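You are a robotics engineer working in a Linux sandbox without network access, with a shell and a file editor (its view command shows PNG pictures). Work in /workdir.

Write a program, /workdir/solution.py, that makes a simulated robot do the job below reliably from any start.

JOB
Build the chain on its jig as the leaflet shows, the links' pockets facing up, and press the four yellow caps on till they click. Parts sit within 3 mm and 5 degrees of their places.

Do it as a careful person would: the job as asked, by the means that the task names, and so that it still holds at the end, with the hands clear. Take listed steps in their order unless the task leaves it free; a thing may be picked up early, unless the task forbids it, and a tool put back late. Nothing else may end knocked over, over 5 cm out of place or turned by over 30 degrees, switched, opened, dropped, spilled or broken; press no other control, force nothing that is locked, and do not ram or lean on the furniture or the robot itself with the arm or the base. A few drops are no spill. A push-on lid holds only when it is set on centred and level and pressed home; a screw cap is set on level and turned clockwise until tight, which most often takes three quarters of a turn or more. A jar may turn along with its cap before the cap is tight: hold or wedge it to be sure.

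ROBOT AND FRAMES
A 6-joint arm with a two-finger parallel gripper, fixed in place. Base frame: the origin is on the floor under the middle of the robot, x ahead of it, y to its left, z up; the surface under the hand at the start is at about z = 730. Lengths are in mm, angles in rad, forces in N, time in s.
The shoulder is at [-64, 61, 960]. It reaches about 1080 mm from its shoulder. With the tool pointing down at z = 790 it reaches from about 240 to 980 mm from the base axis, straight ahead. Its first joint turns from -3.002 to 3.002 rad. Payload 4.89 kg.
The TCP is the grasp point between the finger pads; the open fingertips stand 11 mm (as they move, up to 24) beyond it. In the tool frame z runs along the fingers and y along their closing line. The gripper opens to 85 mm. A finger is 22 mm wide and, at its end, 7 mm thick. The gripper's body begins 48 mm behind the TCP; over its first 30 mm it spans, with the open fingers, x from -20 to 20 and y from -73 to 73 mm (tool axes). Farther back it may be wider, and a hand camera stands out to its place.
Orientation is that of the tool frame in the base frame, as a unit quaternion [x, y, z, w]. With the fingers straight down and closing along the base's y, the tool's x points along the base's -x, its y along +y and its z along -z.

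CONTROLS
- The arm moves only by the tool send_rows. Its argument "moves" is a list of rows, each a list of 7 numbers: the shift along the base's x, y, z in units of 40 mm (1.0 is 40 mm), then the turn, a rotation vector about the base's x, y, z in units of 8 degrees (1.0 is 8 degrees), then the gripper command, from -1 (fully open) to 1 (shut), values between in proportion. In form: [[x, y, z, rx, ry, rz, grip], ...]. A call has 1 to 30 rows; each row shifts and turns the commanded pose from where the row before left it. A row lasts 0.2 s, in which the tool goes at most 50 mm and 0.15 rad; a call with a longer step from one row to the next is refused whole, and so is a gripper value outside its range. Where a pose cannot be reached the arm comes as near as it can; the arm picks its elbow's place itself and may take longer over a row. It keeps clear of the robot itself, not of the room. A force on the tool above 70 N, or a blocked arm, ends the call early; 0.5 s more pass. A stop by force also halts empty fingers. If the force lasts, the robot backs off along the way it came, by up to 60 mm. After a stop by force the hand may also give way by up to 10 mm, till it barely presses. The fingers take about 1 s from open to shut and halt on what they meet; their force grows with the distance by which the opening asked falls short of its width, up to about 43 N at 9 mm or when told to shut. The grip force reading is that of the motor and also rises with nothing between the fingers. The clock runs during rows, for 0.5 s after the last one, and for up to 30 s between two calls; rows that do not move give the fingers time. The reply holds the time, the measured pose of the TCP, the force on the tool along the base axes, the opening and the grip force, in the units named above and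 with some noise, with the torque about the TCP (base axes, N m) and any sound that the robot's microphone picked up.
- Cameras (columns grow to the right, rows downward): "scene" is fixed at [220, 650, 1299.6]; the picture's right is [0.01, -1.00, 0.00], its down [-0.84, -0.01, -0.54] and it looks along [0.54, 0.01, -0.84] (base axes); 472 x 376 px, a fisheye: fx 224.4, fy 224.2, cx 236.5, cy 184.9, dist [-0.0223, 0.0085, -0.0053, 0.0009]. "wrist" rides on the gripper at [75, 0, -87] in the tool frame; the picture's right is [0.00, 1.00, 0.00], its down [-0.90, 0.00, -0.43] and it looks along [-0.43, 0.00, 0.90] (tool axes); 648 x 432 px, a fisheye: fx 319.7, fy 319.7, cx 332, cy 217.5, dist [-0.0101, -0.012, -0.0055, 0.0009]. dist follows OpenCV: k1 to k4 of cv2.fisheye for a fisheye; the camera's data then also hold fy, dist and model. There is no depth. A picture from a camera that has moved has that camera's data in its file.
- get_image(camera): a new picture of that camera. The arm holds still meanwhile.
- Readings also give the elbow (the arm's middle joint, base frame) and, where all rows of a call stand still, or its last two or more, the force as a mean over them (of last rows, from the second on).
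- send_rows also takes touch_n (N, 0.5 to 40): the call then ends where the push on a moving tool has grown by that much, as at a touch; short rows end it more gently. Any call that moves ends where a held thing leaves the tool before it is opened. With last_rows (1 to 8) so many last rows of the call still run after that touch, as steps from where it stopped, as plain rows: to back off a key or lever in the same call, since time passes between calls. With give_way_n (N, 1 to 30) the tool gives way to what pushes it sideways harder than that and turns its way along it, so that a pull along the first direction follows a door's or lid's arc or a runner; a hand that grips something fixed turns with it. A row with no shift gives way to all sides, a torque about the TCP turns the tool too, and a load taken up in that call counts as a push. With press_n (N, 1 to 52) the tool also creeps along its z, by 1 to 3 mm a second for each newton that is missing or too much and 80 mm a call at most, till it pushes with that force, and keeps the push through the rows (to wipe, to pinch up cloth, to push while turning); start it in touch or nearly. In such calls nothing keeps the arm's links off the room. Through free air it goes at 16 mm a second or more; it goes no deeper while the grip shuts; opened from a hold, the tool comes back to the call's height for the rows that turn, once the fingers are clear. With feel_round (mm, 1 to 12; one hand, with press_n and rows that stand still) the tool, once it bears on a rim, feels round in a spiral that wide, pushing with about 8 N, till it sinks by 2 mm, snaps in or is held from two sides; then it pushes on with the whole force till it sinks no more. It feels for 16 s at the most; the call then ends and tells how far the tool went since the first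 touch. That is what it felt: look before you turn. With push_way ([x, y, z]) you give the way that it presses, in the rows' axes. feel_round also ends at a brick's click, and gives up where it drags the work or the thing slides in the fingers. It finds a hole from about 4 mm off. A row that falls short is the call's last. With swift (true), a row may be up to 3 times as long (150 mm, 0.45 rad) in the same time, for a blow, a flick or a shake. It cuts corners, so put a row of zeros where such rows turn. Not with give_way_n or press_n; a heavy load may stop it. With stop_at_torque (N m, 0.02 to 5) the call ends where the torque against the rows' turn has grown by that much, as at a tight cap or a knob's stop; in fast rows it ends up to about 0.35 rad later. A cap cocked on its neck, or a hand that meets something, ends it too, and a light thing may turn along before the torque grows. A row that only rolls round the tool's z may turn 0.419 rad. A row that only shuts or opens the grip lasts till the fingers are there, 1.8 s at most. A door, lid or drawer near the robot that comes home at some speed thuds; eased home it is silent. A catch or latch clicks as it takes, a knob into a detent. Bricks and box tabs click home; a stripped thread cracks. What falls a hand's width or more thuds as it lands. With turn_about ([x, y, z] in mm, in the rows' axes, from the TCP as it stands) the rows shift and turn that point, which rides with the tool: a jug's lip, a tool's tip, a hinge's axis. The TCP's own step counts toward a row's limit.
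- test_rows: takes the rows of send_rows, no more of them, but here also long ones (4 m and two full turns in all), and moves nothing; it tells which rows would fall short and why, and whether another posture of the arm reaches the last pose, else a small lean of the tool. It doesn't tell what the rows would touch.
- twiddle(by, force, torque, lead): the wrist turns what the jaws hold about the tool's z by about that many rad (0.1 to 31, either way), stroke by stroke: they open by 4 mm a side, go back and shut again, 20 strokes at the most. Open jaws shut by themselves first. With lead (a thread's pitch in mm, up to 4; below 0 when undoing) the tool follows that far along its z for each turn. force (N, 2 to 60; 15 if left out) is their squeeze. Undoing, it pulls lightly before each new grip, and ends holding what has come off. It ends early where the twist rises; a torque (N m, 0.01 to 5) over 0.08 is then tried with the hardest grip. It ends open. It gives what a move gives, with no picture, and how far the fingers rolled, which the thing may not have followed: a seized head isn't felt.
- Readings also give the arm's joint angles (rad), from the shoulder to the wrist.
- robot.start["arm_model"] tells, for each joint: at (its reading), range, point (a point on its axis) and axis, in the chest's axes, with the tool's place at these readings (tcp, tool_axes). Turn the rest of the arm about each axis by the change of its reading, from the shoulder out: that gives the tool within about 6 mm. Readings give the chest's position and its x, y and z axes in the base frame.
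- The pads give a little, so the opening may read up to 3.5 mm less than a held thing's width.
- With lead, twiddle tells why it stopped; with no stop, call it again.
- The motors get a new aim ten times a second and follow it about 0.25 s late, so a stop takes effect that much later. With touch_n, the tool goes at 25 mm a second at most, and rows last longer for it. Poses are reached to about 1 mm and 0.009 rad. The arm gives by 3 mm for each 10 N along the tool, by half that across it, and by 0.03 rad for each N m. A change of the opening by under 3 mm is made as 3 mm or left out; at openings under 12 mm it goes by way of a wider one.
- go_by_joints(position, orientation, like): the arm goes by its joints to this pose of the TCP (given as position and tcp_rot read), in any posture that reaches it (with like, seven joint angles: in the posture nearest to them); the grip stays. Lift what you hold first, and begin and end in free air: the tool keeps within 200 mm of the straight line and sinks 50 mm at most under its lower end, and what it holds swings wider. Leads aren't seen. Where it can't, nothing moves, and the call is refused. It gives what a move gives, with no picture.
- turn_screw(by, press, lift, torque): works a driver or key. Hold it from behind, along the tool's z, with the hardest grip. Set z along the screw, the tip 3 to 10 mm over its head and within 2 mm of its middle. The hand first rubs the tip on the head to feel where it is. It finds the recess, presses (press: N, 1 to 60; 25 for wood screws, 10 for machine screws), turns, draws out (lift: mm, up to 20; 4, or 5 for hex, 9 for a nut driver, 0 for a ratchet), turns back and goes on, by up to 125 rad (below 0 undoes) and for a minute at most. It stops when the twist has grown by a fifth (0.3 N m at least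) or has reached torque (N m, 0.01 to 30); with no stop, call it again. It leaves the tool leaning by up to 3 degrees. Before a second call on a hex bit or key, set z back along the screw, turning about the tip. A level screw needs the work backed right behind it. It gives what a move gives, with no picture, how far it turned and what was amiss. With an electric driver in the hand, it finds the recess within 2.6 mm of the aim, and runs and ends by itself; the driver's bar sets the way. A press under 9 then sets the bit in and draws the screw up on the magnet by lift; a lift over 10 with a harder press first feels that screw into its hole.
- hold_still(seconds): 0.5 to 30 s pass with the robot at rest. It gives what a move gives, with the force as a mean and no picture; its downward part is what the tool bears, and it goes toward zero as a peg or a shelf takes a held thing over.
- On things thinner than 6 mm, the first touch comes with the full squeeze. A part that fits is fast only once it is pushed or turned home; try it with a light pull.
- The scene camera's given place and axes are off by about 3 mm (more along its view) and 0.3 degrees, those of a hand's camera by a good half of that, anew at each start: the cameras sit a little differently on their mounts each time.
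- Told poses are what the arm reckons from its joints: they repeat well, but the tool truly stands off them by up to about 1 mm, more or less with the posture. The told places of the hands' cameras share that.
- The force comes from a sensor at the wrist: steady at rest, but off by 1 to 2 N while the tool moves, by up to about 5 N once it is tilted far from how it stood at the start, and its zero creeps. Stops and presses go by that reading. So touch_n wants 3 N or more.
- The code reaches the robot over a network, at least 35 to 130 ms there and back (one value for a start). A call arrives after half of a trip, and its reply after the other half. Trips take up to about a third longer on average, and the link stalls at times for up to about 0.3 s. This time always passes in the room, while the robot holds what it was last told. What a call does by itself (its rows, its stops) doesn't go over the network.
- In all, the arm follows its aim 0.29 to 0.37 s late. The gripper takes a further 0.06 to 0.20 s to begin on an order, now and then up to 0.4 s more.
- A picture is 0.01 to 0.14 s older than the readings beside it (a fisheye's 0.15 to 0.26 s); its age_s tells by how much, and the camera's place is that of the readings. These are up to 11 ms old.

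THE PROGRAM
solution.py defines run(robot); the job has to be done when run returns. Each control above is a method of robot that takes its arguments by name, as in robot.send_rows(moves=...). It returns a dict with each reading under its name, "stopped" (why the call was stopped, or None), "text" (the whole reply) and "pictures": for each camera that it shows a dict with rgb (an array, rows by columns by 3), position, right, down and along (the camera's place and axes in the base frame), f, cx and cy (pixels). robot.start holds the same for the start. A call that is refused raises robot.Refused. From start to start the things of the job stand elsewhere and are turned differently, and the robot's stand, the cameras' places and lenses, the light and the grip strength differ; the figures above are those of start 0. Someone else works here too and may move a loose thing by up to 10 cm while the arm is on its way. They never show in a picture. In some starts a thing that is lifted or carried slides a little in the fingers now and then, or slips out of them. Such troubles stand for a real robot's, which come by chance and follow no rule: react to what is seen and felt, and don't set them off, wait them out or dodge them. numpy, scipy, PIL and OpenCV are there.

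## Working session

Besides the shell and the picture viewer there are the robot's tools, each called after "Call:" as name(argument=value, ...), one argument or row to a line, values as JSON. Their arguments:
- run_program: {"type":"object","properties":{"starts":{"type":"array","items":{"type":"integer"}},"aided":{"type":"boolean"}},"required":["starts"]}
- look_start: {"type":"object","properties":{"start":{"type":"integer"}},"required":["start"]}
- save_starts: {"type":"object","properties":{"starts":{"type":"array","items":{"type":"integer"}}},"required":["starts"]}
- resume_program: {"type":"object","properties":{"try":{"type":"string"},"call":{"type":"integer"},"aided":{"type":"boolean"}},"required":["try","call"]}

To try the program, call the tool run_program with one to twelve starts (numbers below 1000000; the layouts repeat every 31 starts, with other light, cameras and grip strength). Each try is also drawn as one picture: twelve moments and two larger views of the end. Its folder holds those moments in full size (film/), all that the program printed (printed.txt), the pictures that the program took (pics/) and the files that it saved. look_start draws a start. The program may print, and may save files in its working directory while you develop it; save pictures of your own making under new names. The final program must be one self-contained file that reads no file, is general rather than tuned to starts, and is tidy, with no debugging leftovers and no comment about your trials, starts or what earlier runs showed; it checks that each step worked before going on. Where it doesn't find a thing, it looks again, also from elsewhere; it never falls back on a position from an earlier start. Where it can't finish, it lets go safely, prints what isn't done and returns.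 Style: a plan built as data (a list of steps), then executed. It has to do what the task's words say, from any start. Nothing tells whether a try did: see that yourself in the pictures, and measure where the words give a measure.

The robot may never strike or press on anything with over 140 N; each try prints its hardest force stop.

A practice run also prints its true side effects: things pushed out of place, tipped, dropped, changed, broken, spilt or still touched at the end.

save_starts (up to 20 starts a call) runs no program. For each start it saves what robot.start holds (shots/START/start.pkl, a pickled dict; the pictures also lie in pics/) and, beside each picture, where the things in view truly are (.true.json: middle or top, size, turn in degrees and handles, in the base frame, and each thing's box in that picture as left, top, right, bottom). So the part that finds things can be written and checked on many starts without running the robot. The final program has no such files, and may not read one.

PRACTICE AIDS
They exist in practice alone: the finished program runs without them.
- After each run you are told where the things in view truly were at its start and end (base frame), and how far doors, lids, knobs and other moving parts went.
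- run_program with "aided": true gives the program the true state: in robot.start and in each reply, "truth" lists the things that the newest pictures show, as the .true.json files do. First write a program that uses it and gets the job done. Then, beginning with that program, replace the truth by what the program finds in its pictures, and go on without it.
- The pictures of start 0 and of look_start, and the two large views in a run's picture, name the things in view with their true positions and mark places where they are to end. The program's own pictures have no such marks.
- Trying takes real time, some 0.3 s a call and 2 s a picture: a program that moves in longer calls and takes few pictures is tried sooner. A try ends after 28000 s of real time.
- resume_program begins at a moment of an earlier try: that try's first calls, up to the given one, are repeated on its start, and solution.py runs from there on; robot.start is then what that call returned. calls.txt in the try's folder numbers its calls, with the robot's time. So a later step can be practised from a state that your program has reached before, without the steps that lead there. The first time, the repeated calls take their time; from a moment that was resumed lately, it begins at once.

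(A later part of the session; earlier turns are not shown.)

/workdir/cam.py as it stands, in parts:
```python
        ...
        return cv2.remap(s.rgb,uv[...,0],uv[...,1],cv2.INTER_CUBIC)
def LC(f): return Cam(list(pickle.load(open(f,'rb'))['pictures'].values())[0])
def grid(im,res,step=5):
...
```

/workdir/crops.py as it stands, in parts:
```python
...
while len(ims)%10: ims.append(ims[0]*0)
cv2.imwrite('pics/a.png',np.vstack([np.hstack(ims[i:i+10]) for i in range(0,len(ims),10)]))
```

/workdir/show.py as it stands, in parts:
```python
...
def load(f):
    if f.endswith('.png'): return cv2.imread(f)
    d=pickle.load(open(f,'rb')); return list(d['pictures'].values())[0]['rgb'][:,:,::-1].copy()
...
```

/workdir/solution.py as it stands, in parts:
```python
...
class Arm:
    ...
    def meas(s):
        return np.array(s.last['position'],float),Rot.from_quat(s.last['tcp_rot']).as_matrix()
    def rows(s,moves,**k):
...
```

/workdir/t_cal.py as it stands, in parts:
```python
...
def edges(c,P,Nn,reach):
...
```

```bash
mkdir -p /workdir/src; cd /workdir
cat > src/1_kit.py <<'E'
"""Build the link chain on its jig, guided by the hand camera and the wrist's force sensor."""

from dataclasses import dataclass, field
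from itertools import product

import cv2
import numpy as np
from scipy.optimize import least_squares
from scipy.spatial.transform import Rotation

# ---------------------------------------------------------------------------------------------
# Geometry (mm). The jig's frame lies in the middle of its top: x along the row of sockets,
# y towards the leaflet, z up.
# ---------------------------------------------------------------------------------------------

X, Y, Z = np.eye(3)
TABLE_Z, BOARD_Z, JIG_Z = 730.0, 742.0, 766.0
JIG_HALF = (140.0, 35.0)
BOARD_X, BOARD_Y = (-400.0, 400.0), (-65.0, 255.0)
SOCKETS, SOCKET_DEPTH, SOCKET_RADIUS = (-102.0, -34.0, 34.0, 102.0), 8.0, 8.4
HOLDERS = [(x, -25.0) for x in (200.0, 255.0, -200.0, -255.0)]
PEGS = [(-335.0, -25.0), (335.0, -25.0)]
PIN_LENGTH, LAYER = 65.0, 16.0
PIN_TOP = PIN_LENGTH - SOCKET_DEPTH
MAX_OPENING = 85.0


def unit(v):
    v = np.asarray(v, float)
    return v / (np.linalg.norm(v, axis=-1, keepdims=True) + 1e-12)


def turn(axis, degrees):
    return Rotation.from_rotvec(unit(axis) * np.radians(degrees)).as_matrix()


def angle(a, b):
    return np.degrees(np.arccos(np.clip(unit(a) @ unit(b), -1, 1)))


def heading(degrees):
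    return np.array([np.cos(np.radians(degrees)), np.sin(np.radians(degrees)), 0.0])


def axes_from(z, x):
    """The rotation with this z axis whose x axis is nearest to x."""
    z = unit(z)
    if abs(unit(x) @ z) > 0.999:
        x = np.roll(z, 1) * [1, -1, 1]
    x = unit(x - z * (z @ x))
    return np.array([x, np.cross(z, x), z]).T


def shortest_turn(a, b):
    """The least rotation that takes direction a to direction b."""
    return turn(np.cross(a, b), angle(a, b))


@dataclass(frozen=True)
class Pose:
    R: np.ndarray
    t: np.ndarray

    def __call__(self, points):
        return np.asarray(points, float) @ self.R.T + self.t

    def __mul__(self, other):
        return Pose(self.R @ other.R, self(other.t))

    def local(self, points):
        return (np.asarray(points, float) - self.t) @ self.R

    def inverse(self):
        return Pose(self.R.T, -self.t @ self.R)

    def moved(self, shift):
        return Pose(self.R, self.t + shift)

    def nudged(self, step):
        """Shifted by step[:3] and turned by step[3:] (rad), both in its own axes."""
        return self * Pose(Rotation.from_rotvec(step[3:]).as_matrix(), np.array(step[:3]))

    @property
    def up(self):
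        return self.R[:, 2]


def at(x=0.0, y=0.0, z=0.0):
    return Pose(np.eye(3), np.array([x, y, z], float))


def ring(radius, z, count=28, x=0.0):
    a = np.linspace(0, 2 * np.pi, count, endpoint=False)
    return np.stack([x + radius * np.cos(a), radius * np.sin(a), np.full(count, z)], 1)


def lathe(*profile):
    return np.concatenate([ring(radius, z) for radius, z in profile])


def grid(lo, hi, step):
    """Points that fill a box."""
    sides = [np.linspace(a, b, int(np.ceil((b - a) / step)) + 1) for a, b in zip(lo, hi)]
    return np.stack(np.meshgrid(*sides), -1).reshape(-1, 3)


def corners(lo, hi):
    return np.array(list(product(*zip(lo, hi))), float)


@dataclass(frozen=True)
class Mark:
    """A closed, counter-clockwise outline on a flat face; `dark` if its inside is darker."""
    points: np.ndarray
    facing: float
    dark: bool = False


@dataclass(frozen=True)
class Shape:
    """A part in its own frame: origin in its middle, z up as built, a link's length along x."""
    name: str
    colour: str
    half: np.ndarray
    solids: list
    marks: list
    grip: float
    round: bool = True
    corners: np.ndarray = field(init=False)
    cloud: np.ndarray = field(init=False)

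    def __post_init__(self):
        cloud = grid(-self.half, self.half, 5.0)
        if self.round:
            cloud = np.concatenate([ring(np.hypot(*s[:, :2].T).max(), z, 12) for s in self.solids
                                    for z in np.linspace(s[:, 2].min(), s[:, 2].max(), int(np.ptp(s[:, 2]) / 5) + 2)])
        object.__setattr__(self, "corners", np.concatenate(self.solids))
        object.__setattr__(self, "cloud", cloud)


def make_link(name, colour):
    half = np.array([50.0, 16.0, 8.0])
    border = np.concatenate([np.linspace(a, b, n, endpoint=False) for a, b, n in (
        ((50, -16), (50, 16), 8), ((50, 16), (-50, 16), 16), ((-50, 16), (-50, -16), 8), ((-50, -16), (50, -16), 16))])
    marks = [Mark(np.c_[border, np.full(len(border), 8.0 * side)], side) for side in (1, -1)]
    marks += [Mark(ring(4.0, 8.0 * side, 20, x), side, dark=True) for side in (1, -1) for x in (-34, 34)]
    return Shape(name, colour, half, [corners(-half, half)], marks, 32.0, round=False)


BLUE_LINK, RED_LINK = make_link("blue link", "blue"), make_link("red link", "red")
ROLLER = Shape("roller", "bronze", np.array([14.0, 14.0, 8.0]),
               [lathe((13.3, -8), (14, -7.3), (14, 7.3), (13.3, 8))],
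               [Mark(ring(r, z * side), side, dark) for side in (1, -1) for r, z, dark in ((13.65, 7.65, False), (4.2, 7.8, True))], 28.0)
CAP = Shape("cap", "yellow", np.array([9.0, 9.0, 7.0]),
            [lathe((9, -7), (9, 5.5), (7.5, 7))],
            [Mark(ring(9, 5.5), 1), Mark(ring(9, -7), -1), Mark(ring(4.0, -7, 16), -1, dark=True)], 18.0)
PIN = Shape("pin", "grey", np.array([8.0, 8.0, 32.5]),
            [lathe((8, -32.5), (8, -26.5)), lathe((3.5, -26.5), (3.5, 31), (2.3, 32.5))],
            [Mark(ring(8, -26.5), 1), Mark(ring(8, -32.5), -1)], 7.0)
SHAPES = (BLUE_LINK, RED_LINK, ROLLER, CAP, PIN)
POCKET = np.concatenate([ring(6.0, 8.0, 16, 14.0)[np.r_[12:16, 0:5]], np.linspace((10, 6, 8), (-10, 6, 8), 6),
                         ring(6.0, 8.0, 16, -14.0)[4:13], np.linspace((-10, -6, 8), (10, -6, 8), 6)])

CAMERA_PLACE = np.array([75.0, 0.0, -87.0])
CAMERA_AXES = axes_from([-0.4312, 0.0, 0.9022], Y)


def fingertip(opening):
    """How far the fingertips stand beyond the TCP: they swing on an arc."""
    return 24.0 - 57.15 + np.sqrt(57.15 ** 2 - (opening / 2 - 6.2) ** 2)


def finger_boxes(opening):
    """Boxes (lo, hi) in the tool's frame round the two fingers: pads first, then their linkage."""
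    y, tip = opening / 2, fingertip(opening)
    boxes = [((-11, y, tip - 38), (11, y + 7.5, tip)),
             ((-8, y + 7, tip - 38), (8, y + 14, tip - 13)),
             ((-14, y + 2, tip - 52), (14, y + 33, tip - 31)),
             ((-20, 0.5 * y + 3, -60), (20, max(y + 30, 63), tip - 46))]
    return [box for (lo, hi) in boxes for box in ((lo, hi), ((lo[0], -hi[1], lo[2]), (hi[0], -lo[1], hi[2])))]


BODY_BOXES = [((-20, -73, -78), (20, 73, -48)), ((-45, -73, -150), (45, 73, -78)),
              ((20, -30, -125), (100, 30, -68)), ((-55, -55, -300), (55, 55, -150))]
E
cat > src/2_vision.py <<'E'


# ---------------------------------------------------------------------------------------------
# Pictures
# ---------------------------------------------------------------------------------------------

class View:
    """One picture with its camera. `mount` corrects the hand camera's told place and axes."""

    def __init__(self, picture, opening=None, mount=at(), white=(0.0, 0.0)):
        self.image = cv2.GaussianBlur(np.asarray(picture["rgb"], np.float32), (0, 0), 0.6)
        self.focal = np.array([picture["f"], picture.get("fy", picture["f"])], float)
        self.middle = np.array([picture["cx"], picture["cy"]], float)
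        self.dist = np.array(picture["dist"], float)
        self.told = Pose(axes_from(picture["along"], np.array(picture["right"], float)), np.array(picture["position"], float))
        self.tool = self.told * Pose(CAMERA_AXES, CAMERA_PLACE).inverse()
        self.camera = self.told * mount
        self.opening = opening
        logs = np.log(self.image + 6.0)
        self.redness = logs[..., 0] - logs[..., 1] - white[0]
        self.warmth = logs[..., 1] - logs[..., 2] - white[1]
        self.light = self.image.mean(2)
        self.clear = self._unobstructed()

    def _unobstructed(self):
        """The pixels inside the lens's circle that the hand doesn't cover."""
        rows, cols = np.indices(self.light.shape)
        clear = (np.hypot((cols - self.middle[0]) / self.focal[0], (rows - self.middle[1]) / self.focal[1]) < 0.98).astype(np.uint8)
        if self.opening is not None:
            for lo, hi in finger_boxes(self.opening) + [((-20, -40, -60), (20, 40, -48))]:
                outline = self.project(self.tool(grid(lo, hi, 12.0)))
                cv2.fillConvexPoly(clear, cv2.convexHull(np.round(outline).astype(np.int32)), 0)
        return cv2.erode(clear, np.ones((5, 5), np.uint8), borderValue=0)

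    def _bend(self, off_axis):
        return 1 + np.polyval(np.r_[self.dist[::-1], 0], off_axis ** 2)

    def project(self, points):
        q = self.camera.local(points)
        radius = np.hypot(q[..., 0], q[..., 1]) + 1e-9
        off_axis = np.minimum(np.arctan2(radius, q[..., 2]), 1.6)
        return q[..., :2] * (off_axis * self._bend(off_axis) / radius)[..., None] * self.focal + self.middle

    def rays(self, pixels):
        m = (np.asarray(pixels, float) - self.middle) / self.focal
        bent = np.hypot(m[..., 0], m[..., 1]) + 1e-9
        off_axis = bent
        for _ in range(5):
            off_axis = bent / self._bend(off_axis)
        return np.concatenate([m * (np.sin(off_axis) / bent)[..., None], np.cos(off_axis)[..., None]], -1) @ self.camera.R.T

    def on_plane(self, pixels, z):
        rays = self.rays(pixels)
        return self.camera.t + rays * ((z - self.camera.t[2]) / np.minimum(rays[..., 2], -1e-3))[..., None]

    def sample(self, layer, pixels, mode=cv2.INTER_LINEAR):
        pixels = np.asarray(pixels, np.float32)
        flat = pixels.reshape(-1, pixels.shape[-2] if pixels.ndim > 1 else 1, 2)
        return cv2.remap(layer, flat, None, mode).reshape(pixels.shape[:-1] + layer.shape[2:])

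    def sees(self, points):
        return self.sample(self.clear, self.project(points), cv2.INTER_NEAREST) > 0

    def colour_mask(self, colour):
        a, b = self.redness, self.warmth
        if colour == "blue":
            mask = (b < -0.34) & (a < -0.1)
        elif colour == "red":
            mask = (a > 0.65) & (b < 0.5)
        elif colour == "yellow":
            mask = (b > 0.62) & (b > 3.1 * a)
        elif colour == "bronze":
            mask = (b > 0.36) & (a > 0.19) & (a + b > 0.66) & (b < 3.1 * a) & (a < 0.65)
        else:
            mask = (abs(a) < 0.075) & (abs(b) < 0.085) & (self.light > 45)
        return mask.astype(np.uint8) & self.clear


# ---------------------------------------------------------------------------------------------
# Fitting a part's outlines to the edges in pictures
# ---------------------------------------------------------------------------------------------

def silhouettes(shape, eye):
    """For each convex piece of a shape seen from eye: its outline's corners, and their 2-D places."""
    axes = axes_from(-eye, X)

    def flatten(points):
        q = (points - eye) @ axes
        return q[:, :2] / q[:, 2:] * np.linalg.norm(eye)

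    hulls = [solid[cv2.convexHull(flatten(solid).astype(np.float32), returnPoints=False)[:, 0]] for solid in shape.solids]
    return hulls, flatten


def depth_inside(polygon, points):
    """How far 2-D points lie inside a convex, counter-clockwise polygon."""
    along = unit(np.roll(polygon, -1, 0) - polygon)
    offset = points[:, None] - polygon
    return (along[:, 0] * offset[..., 1] - along[:, 1] * offset[..., 0]).min(1)


def outlines(shape, eye, spacing=2.0):
    """Visible outline points in the part's frame, each with a direction out of its outline and
    whether its inside is a dark hole."""
    hulls, flatten = silhouettes(shape, eye)
    flat = [flatten(hull) for hull in hulls]
    points, outward, dark = [], [], []
    for i, hull in enumerate(hulls):
        closed = np.r_[hull, hull[:1]]
        run = np.r_[0, np.cumsum(np.linalg.norm(np.diff(flatten(closed), axis=0), axis=1))]
        where = np.arange(spacing / 2, run[-1], spacing)
        p = np.stack([np.interp(where, run, c) for c in closed.T], 1)
        normal = unit(np.cross(np.diff(closed, axis=0)[np.searchsorted(run, where) - 1], p - eye))
        for j, other in enumerate(flat):
            if j != i:
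                free = depth_inside(other, flatten(p)) < -0.3 if len(p) else []
                p, normal = p[free], normal[free]
        points.append(p), outward.append(normal), dark.append(np.zeros(len(p), bool))
    for mark in shape.marks:
        if mark.facing * unit(eye - mark.points.mean(0))[2] < 0.2:
            continue
        p = mark.points
        normal = unit(np.cross(np.roll(p, -1, 0) - np.roll(p, 1, 0), p - eye)) * -mark.facing
        keep = depth_inside(flat[0], flatten(p)) > 1.2
        for other in flat[1:] if mark.facing > 0 else []:
            keep &= depth_inside(other, flatten(p)) < -0.3
        points.append(p[keep]), outward.append(normal[keep]), dark.append(np.full(keep.sum(), mark.dark))
    return np.concatenate(points), np.concatenate(outward), np.concatenate(dark)


def find_edges(view, points, outward, dark, reach):
    """Search across an outline for edges. Gives each edge's pixel, normal, offset and contrast;
    the contrast is NaN where the outline can't be seen."""
    pixels = view.project(points)
    normals = unit(view.project(points + 0.2 * outward) - pixels)
    steps = np.arange(-reach - 1.5, reach + 1.51, 0.5)
    lines = pixels[:, None] + steps[:, None] * normals[:, None]
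    profile = view.sample(view.image, lines, cv2.INTER_CUBIC)
    clear = view.sample(view.clear, lines, cv2.INTER_NEAREST) > 0
    change = profile[:, 4:] - profile[:, :-4]
    grey = change.mean(2)
    slope = np.sqrt(grey ** 2 + 1.5 * ((change - grey[..., None]) ** 2).sum(2))
    slope = np.where(dark[:, None], np.maximum(grey, 0), slope) * clear[:, 2:-2]
    contrast = slope / (0.5 * (profile[:, 4:] + profile[:, :-4]).mean(2) + 25.0)
    peak = (slope[:, 1:-1] >= slope[:, :-2]) & (slope[:, 1:-1] > slope[:, 2:]) & clear[:, 2:-4] & clear[:, 4:-2]
    merit = np.sqrt(contrast[:, 1:-1]) * peak * np.exp(-0.5 * (steps[3:-3] / reach) ** 2)
    i, k = np.arange(len(points)), merit.argmax(1) + 1
    before, top, after = slope[i, k - 1], slope[i, k], slope[i, k + 1]
    offset = steps[k + 2] + np.clip(0.25 * (before - after) / np.minimum(before - 2 * top + after, -1e-6), -0.25, 0.25)
    strength = np.where(clear[:, len(steps) // 2], contrast[i, k] * (merit[i, k - 1] > 0), np.nan)
    return pixels + offset[:, None] * normals, normals, offset, strength


def trust(strength):
    return np.clip((np.nan_to_num(strength) - 0.035) / 0.1, 0, 1)


def edges_of(shape, pose, view, reach, covers=()):
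    """The edges that a view shows near a part's outlines, but for those behind other parts."""
    points, outward, dark = outlines(shape, pose.local(view.camera.t))
    for other in covers:
        hulls, flatten = silhouettes(other.shape, other.pose.local(view.camera.t))
        for hull in hulls:
            free = depth_inside(flatten(hull), flatten(other.pose.local(pose(points)))) < -1.0
            points, outward, dark = points[free], outward[free], dark[free]
    if not len(points):
        return points, np.zeros((0, 2)), np.zeros((0, 2)), np.zeros(0), np.zeros(0)
    return (points,) + find_edges(view, pose(points), outward @ pose.R.T, dark, reach)


def refine(shape, pose, views, slack, reaches, covers=()):
    """Move a pose till the part's outlines lie on the views' edges. `slack` is how far it is
    expected to be off: three shifts (mm) and three turns (degrees) in the part's own axes."""
    slack = np.r_[slack[:3], np.radians(slack[3:])]
    if shape.round:
        slack[5] = 1e-4
    step, probes = np.zeros(6), np.diag([0.1] * 3 + [0.002] * 3)
    for reach in reaches:
        rows, misses, weights = [], [], []
        for view in views:
            points, _, normals, offset, strength = edges_of(shape, pose.nudged(step), view, reach, covers)
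            pixels = view.project(np.array([pose.nudged(step + probe)(points) for probe in np.r_[probes, np.zeros((1, 6))]]))
            rows.append(((pixels[:6] - pixels[6]) * normals).sum(2).T / probes.diagonal())
            misses.append(offset), weights.append(trust(strength))
        rows, misses, weights = np.concatenate(rows), np.concatenate(misses), np.concatenate(weights)
        change, noise = np.zeros(6), max(0.35 * reach, 0.6)
        for _ in range(4):
            w = weights / (1 + ((misses - rows @ change) / noise) ** 2) / (2 * noise) ** 2
            change = np.linalg.solve(rows.T @ (rows * w[:, None]) + np.diag(slack ** -2.0), rows.T @ (w * misses) - step / slack ** 2)
        step = step + change
    return pose.nudged(step)


def support(shape, pose, views, covers=()):
    """The share of a part's visible outlines that lies on edges, from 0 to 1."""
    found = [edges_of(shape, pose, view, 2.0, covers)[3:] for view in views]
    offset, strength = (np.concatenate(x) for x in zip(*found))
    seen = ~np.isnan(strength)
    return float((trust(strength) * np.exp(-0.5 * (offset / 0.9) ** 2))[seen].sum() / max(seen.sum(), 20))


def tint(shape, pose, view):
    """The share of the part's place in a picture that has the part's colour."""
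    pixels = view.project(pose(0.85 * shape.cloud))
    clear = view.sample(view.clear, pixels, cv2.INTER_NEAREST) > 0
    return float(view.sample(view.colour_mask(shape.colour), pixels, cv2.INTER_NEAREST).sum() / max(clear.sum(), 5))
E
cat > build.sh <<'E'
#!/bin/bash
# build.sh [extra files] : final solution = src/[0-9]_*.py ; extras are appended (dev only)
cd /workdir; cat src/[0-9]_*.py > sol.py; cat sol.py "$@" > solution.py; python3 -m py_compile solution.py
E
chmod +x build.sh; ./build.sh
cat > tv.py <<'E'
from sol import *
import pickle,glob,json
def LV(f,w=None,**k):
    d=pickle.load(open(f,'rb')); v=View(d['pictures']['wrist'],d.get('w',85) if w is None else w,**k); v.rgb=d['pictures']['wrist']['rgb']; return v
def draw(v,shape,pose,K=4,half=None,edges=True,covers=(),text=''):
    uv=v.project(pose(shape.corners)); o=np.round((uv.min(0)+uv.max(0))/2); h=half or int(np.ptp(uv,axis=0).max()/2+10)
    im=cv2.getRectSubPix(np.ascontiguousarray(v.rgb[:,:,::-1]),(2*h+1,2*h+1),(float(o[0]),float(o[1]))); im=(255*(im/255.)**.7).astype(np.uint8)
    im=cv2.resize(im,None,fx=K,fy=K,interpolation=cv2.INTER_CUBIC)
    P,e,n,off,st=edges_of(shape,pose,v,2.0,covers)
    for q,ee,s in zip(v.project(pose(P)),e,st):
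        cv2.circle(im,tuple(np.round((q-o+h+.5)*K-.5).astype(int).tolist()),1,(0,255,0) if s==s else (128,128,128),-1)
        if edges and s>0.05: cv2.circle(im,tuple(np.round((ee-o+h+.5)*K-.5).astype(int).tolist()),1,(255,0,255),-1)
    cv2.putText(im,text,(2,12),0,0.45,(255,255,255),1)
    return im
def sheet(ims,nc,size,name='pics/a.png'):
    ims=[cv2.resize(i,(size,size),interpolation=cv2.INTER_AREA) if size else i for i in ims]
    while len(ims)%nc: ims.append(ims[0]*0)
    cv2.imwrite(name,np.vstack([np.hstack(ims[i:i+nc]) for i in range(0,len(ims),nc)]))
E
python3 - <<'E'
from tv import *
M=Pose(Rotation.from_rotvec([-1.8e-3,-.5e-3,-1.1e-3]).as_matrix(),CAMERA_AXES.T@[-.64,-.67,0])
ims=[]
for f,w in (('006_start0/14_cal',85),('006_start0/00_grip',42.3),('007_start0/01_pinhand',7.3)):
    v=LV(f'runs/{f}.pkl',w,mount=M); im=(255*(v.rgb[:,:,::-1]/255.)**.5).astype(np.uint8).copy()
    cs,_=cv2.findContours(v.clear,cv2.RETR_LIST,cv2.CHAIN_APPROX_NONE); cv2.drawContours(im,cs,-1,(0,255,0),1); ims.append(im[200:])
top=cv2.resize(np.hstack(ims),(1800,215))
ims=[]
for f,w,sh,p,sl in (('005_start0/12_part',85,CAP,at(593.3,601,749),[2,2,.1,.1,.1,1]),('005_start0/09_part',85,ROLLER,Pose(shortest_turn(Z,[-.42,-.42,.8]),np.array([380.3,482,744])),[2,2,2,10,10,1]),
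   ('007_start0/09_linkhand',31.6,BLUE_LINK,Pose(turn(Z,63),np.array([447.3,761.8,782.5])),[2]*6),('007_start0/00_pregrip',30,PIN,at(586.5,346.8,774.5),[2,2,.1,.1,.1,1]),
   ('007_start0/02_pinabove',7.3,PIN,at(487.2,482.2,803.7),[1,1,1,1,1,1]),('007_start0/06_pins',25,PIN,Pose(shortest_turn(Z,[-.7,-.7,.1]),np.array([417.5,507,770])),[3,3,1,10,10,1])):
    v=LV(f'runs/{f}.pkl',w,mount=M); q=refine(sh,p,[v],np.array(sl,float),(6,4,3,2,2)); print(np.round(q.t,2),np.round(q.up,3),round(support(sh,q,[v]),2),round(tint(sh,q,v),2))
    ims.append(cv2.resize(draw(v,sh,q,8 if sh is not BLUE_LINK else 3),(600,600),interpolation=cv2.INTER_AREA))
cv2.imwrite('pics/a.png',np.vstack([top,np.hstack(ims[:3]),np.hstack(ims[3:])]))
E
```

```text
[593.5  601.3  748.99] [-0. -0.  1.] 0.88 1.0
[379.87 482.8  742.9 ] [-0.383 -0.412  0.827] 0.91 1.0
[446.72 762.27 781.7 ] [-0.008 -0.009  1.   ] 0.91 0.98
[587.37 347.16 774.5 ] [-0. -0.  1.] 0.71 0.3
[487.43 482.71 803.95] [-0.005 -0.002  1.   ] 0.83 0.65
[417.16 507.35 769.62] [-0.688 -0.72   0.093] 0.57 0.91
```

View /workdir/pics/a.png

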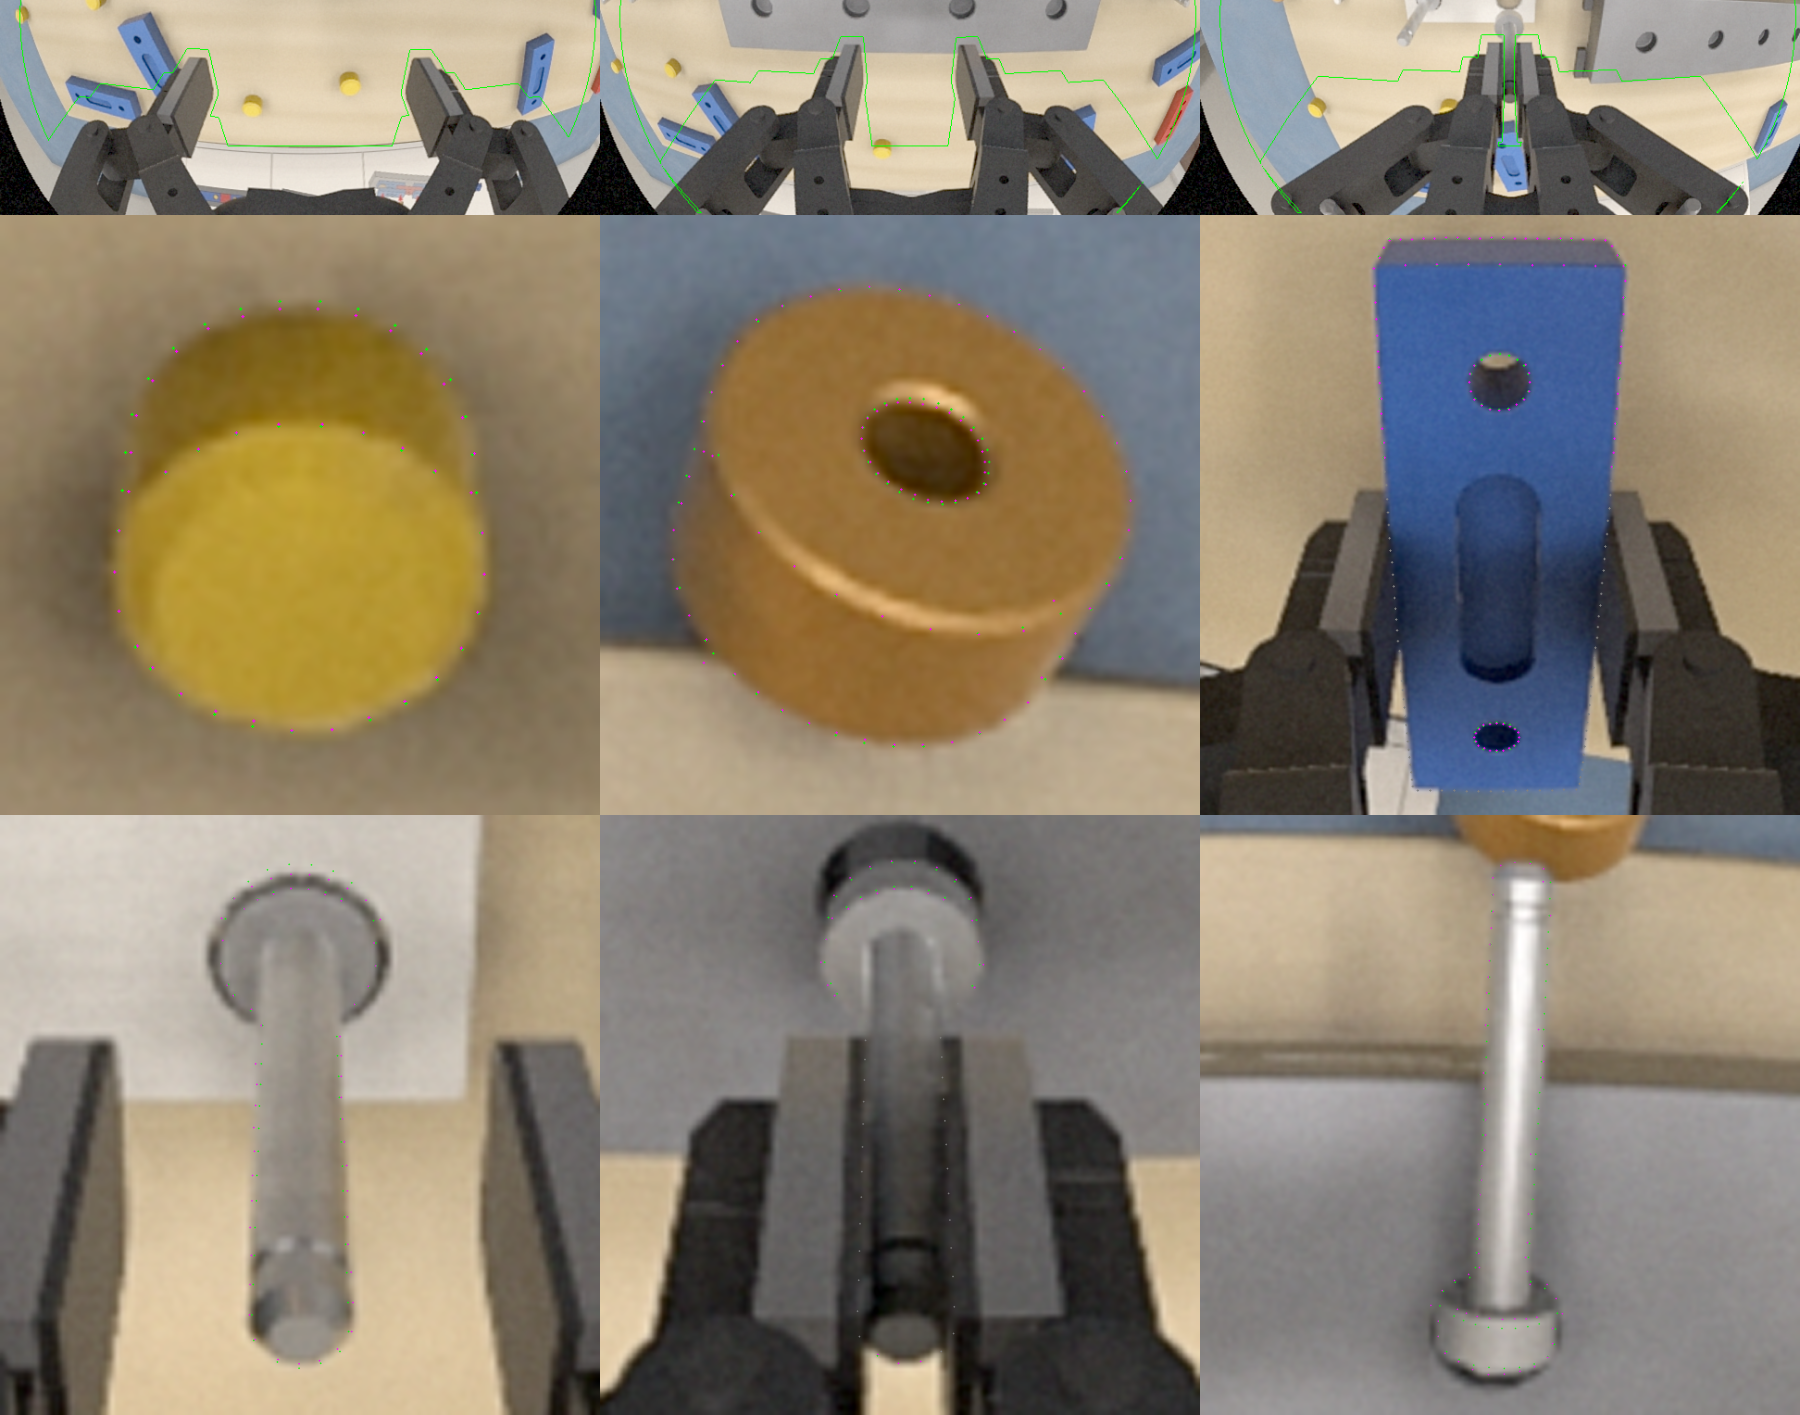

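```bash
cd /workdir && cat build.sh && cat src/1_kit.py
```

```text
#!/bin/bash
# build.sh [extra files] : final solution = src/[0-9]_*.py ; extras are appended (dev only)
cd /workdir; cat src/[0-9]_*.py > sol.py; cat sol.py "$@" > solution.py; python3 -m py_compile solution.py
"""Build the link chain on its jig, guided by the hand camera and the wrist's force sensor."""

from dataclasses import dataclass, field
from itertools import product

import cv2
import numpy as np
from scipy.optimize import least_squares
from scipy.spatial.transform import Rotation

# ---------------------------------------------------------------------------------------------
# Geometry (mm). The jig's frame lies in the middle of its top: x along the row of sockets,
# y towards the leaflet, z up.
# ---------------------------------------------------------------------------------------------

X, Y, Z = np.eye(3)
TABLE_Z, BOARD_Z, JIG_Z = 730.0, 742.0, 766.0
JIG_HALF = (140.0, 35.0)
BOARD_X, BOARD_Y = (-400.0, 400.0), (-65.0, 255.0)
SOCKETS, SOCKET_DEPTH, SOCKET_RADIUS = (-102.0, -34.0, 34.0, 102.0), 8.0, 8.4
HOLDERS = [(x, -25.0) for x in (200.0, 255.0, -200.0, -255.0)]
PEGS = [(-335.0, -25.0), (335.0, -25.0)]
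PIN_LENGTH, LAYER = 65.0, 16.0
PIN_TOP = PIN_LENGTH - SOCKET_DEPTH
MAX_OPENING = 85.0


def unit(v):
    v = np.asarray(v, float)
    return v / (np.linalg.norm(v, axis=-1, keepdims=True) + 1e-12)


def turn(axis, degrees):
    return Rotation.from_rotvec(unit(axis) * np.radians(degrees)).as_matrix()


def angle(a, b):
    return np.degrees(np.arccos(np.clip(unit(a) @ unit(b), -1, 1)))


def heading(degrees):
    return np.array([np.cos(np.radians(degrees)), np.sin(np.radians(degrees)), 0.0])


def axes_from(z, x):
    """The rotation with this z axis whose x axis is nearest to x."""
    z = unit(z)
    if abs(unit(x) @ z) > 0.999:
        x = np.roll(z, 1) * [1, -1, 1]
    x = unit(x - z * (z @ x))
    return np.array([x, np.cross(z, x), z]).T


def shortest_turn(a, b):
    """The least rotation that takes direction a to direction b."""
    return turn(np.cross(a, b), angle(a, b))


@dataclass(frozen=True)
class Pose:
    R: np.ndarray
    t: np.ndarray

    def __call__(self, points):
        return np.asarray(points, float) @ self.R.T + self.t

    def __mul__(self, other):
        return Pose(self.R @ other.R, self(other.t))

    def local(self, points):
        return (np.asarray(points, float) - self.t) @ self.R

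    def inverse(self):
        return Pose(self.R.T, -self.t @ self.R)

    def moved(self, shift):
        return Pose(self.R, self.t + shift)

    def nudged(self, step):
        """Shifted by step[:3] and turned by step[3:] (rad), both in its own axes."""
        return self * Pose(Rotation.from_rotvec(step[3:]).as_matrix(), np.array(step[:3]))

    @property
    def up(self):
        return self.R[:, 2]


def at(x=0.0, y=0.0, z=0.0):
    return Pose(np.eye(3), np.array([x, y, z], float))


def ring(radius, z, count=28, x=0.0):
    a = np.linspace(0, 2 * np.pi, count, endpoint=False)
    return np.stack([x + radius * np.cos(a), radius * np.sin(a), np.full(count, z)], 1)


def lathe(*profile):
    return np.concatenate([ring(radius, z) for radius, z in profile])


def grid(lo, hi, step):
    """Points that fill a box."""
    sides = [np.linspace(a, b, int(np.ceil((b - a) / step)) + 1) for a, b in zip(lo, hi)]
    return np.stack(np.meshgrid(*sides), -1).reshape(-1, 3)


def corners(lo, hi):
    return np.array(list(product(*zip(lo, hi))), float)


@dataclass(frozen=True)
class Mark:
    """A closed, counter-clockwise outline on a flat face; `dark` if its inside is darker."""
    points: np.ndarray
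    facing: float
    dark: bool = False


@dataclass(frozen=True)
class Shape:
    """A part in its own frame: origin in its middle, z up as built, a link's length along x."""
    name: str
    colour: str
    half: np.ndarray
    solids: list
    marks: list
    grip: float
    round: bool = True
    corners: np.ndarray = field(init=False)
    cloud: np.ndarray = field(init=False)

    def __post_init__(self):
        cloud = grid(-self.half, self.half, 5.0)
        if self.round:
            cloud = np.concatenate([ring(np.hypot(*s[:, :2].T).max(), z, 12) for s in self.solids
                                    for z in np.linspace(s[:, 2].min(), s[:, 2].max(), int(np.ptp(s[:, 2]) / 5) + 2)])
        object.__setattr__(self, "corners", np.concatenate(self.solids))
        object.__setattr__(self, "cloud", cloud)


def make_link(name, colour):
    half = np.array([50.0, 16.0, 8.0])
    border = np.concatenate([np.linspace(a, b, n, endpoint=False) for a, b, n in (
        ((50, -16), (50, 16), 8), ((50, 16), (-50, 16), 16), ((-50, 16), (-50, -16), 8), ((-50, -16), (50, -16), 16))])
    marks = [Mark(np.c_[border, np.full(len(border), 8.0 * side)], side) for side in (1, -1)]
    marks += [Mark(ring(4.0, 8.0 * side, 20, x), side, dark=True) for side in (1, -1) for x in (-34, 34)]
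    return Shape(name, colour, half, [corners(-half, half)], marks, 32.0, round=False)


BLUE_LINK, RED_LINK = make_link("blue link", "blue"), make_link("red link", "red")
ROLLER = Shape("roller", "bronze", np.array([14.0, 14.0, 8.0]),
               [lathe((13.3, -8), (14, -7.3), (14, 7.3), (13.3, 8))],
               [Mark(ring(r, z * side), side, dark) for side in (1, -1) for r, z, dark in ((13.65, 7.65, False), (4.2, 7.8, True))], 28.0)
CAP = Shape("cap", "yellow", np.array([9.0, 9.0, 7.0]),
            [lathe((9, -7), (9, 5.5), (7.5, 7))],
            [Mark(ring(9, 5.5), 1), Mark(ring(9, -7), -1), Mark(ring(4.0, -7, 16), -1, dark=True)], 18.0)
PIN = Shape("pin", "grey", np.array([8.0, 8.0, 32.5]),
            [lathe((8, -32.5), (8, -26.5)), lathe((3.5, -26.5), (3.5, 31), (2.3, 32.5))],
            [Mark(ring(8, -26.5), 1), Mark(ring(8, -32.5), -1)], 7.0)
SHAPES = (BLUE_LINK, RED_LINK, ROLLER, CAP, PIN)
POCKET = np.concatenate([ring(6.0, 8.0, 16, 14.0)[np.r_[12:16, 0:5]], np.linspace((10, 6, 8), (-10, 6, 8), 6),
                         ring(6.0, 8.0, 16, -14.0)[4:13], np.linspace((-10, -6, 8), (10, -6, 8), 6)])

CAMERA_PLACE = np.array([75.0, 0.0, -87.0])
CAMERA_AXES = axes_from([-0.4312, 0.0, 0.9022], Y)


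def fingertip(opening):
    """How far the fingertips stand beyond the TCP: they swing on an arc."""
    return 24.0 - 57.15 + np.sqrt(57.15 ** 2 - (opening / 2 - 6.2) ** 2)


def finger_boxes(opening):
    """Boxes (lo, hi) in the tool's frame round the two fingers: pads first, then their linkage."""
    y, tip = opening / 2, fingertip(opening)
    boxes = [((-11, y, tip - 38), (11, y + 7.5, tip)),
             ((-8, y + 7, tip - 38), (8, y + 14, tip - 13)),
             ((-14, y + 2, tip - 52), (14, y + 33, tip - 31)),
             ((-20, 0.5 * y + 3, -60), (20, max(y + 30, 63), tip - 46))]
    return [box for (lo, hi) in boxes for box in ((lo, hi), ((lo[0], -hi[1], lo[2]), (hi[0], -lo[1], hi[2])))]


BODY_BOXES = [((-20, -73, -78), (20, 73, -48)), ((-45, -73, -150), (45, 73, -78)),
              ((20, -30, -125), (100, 30, -68)), ((-55, -55, -300), (55, 55, -150))]
```

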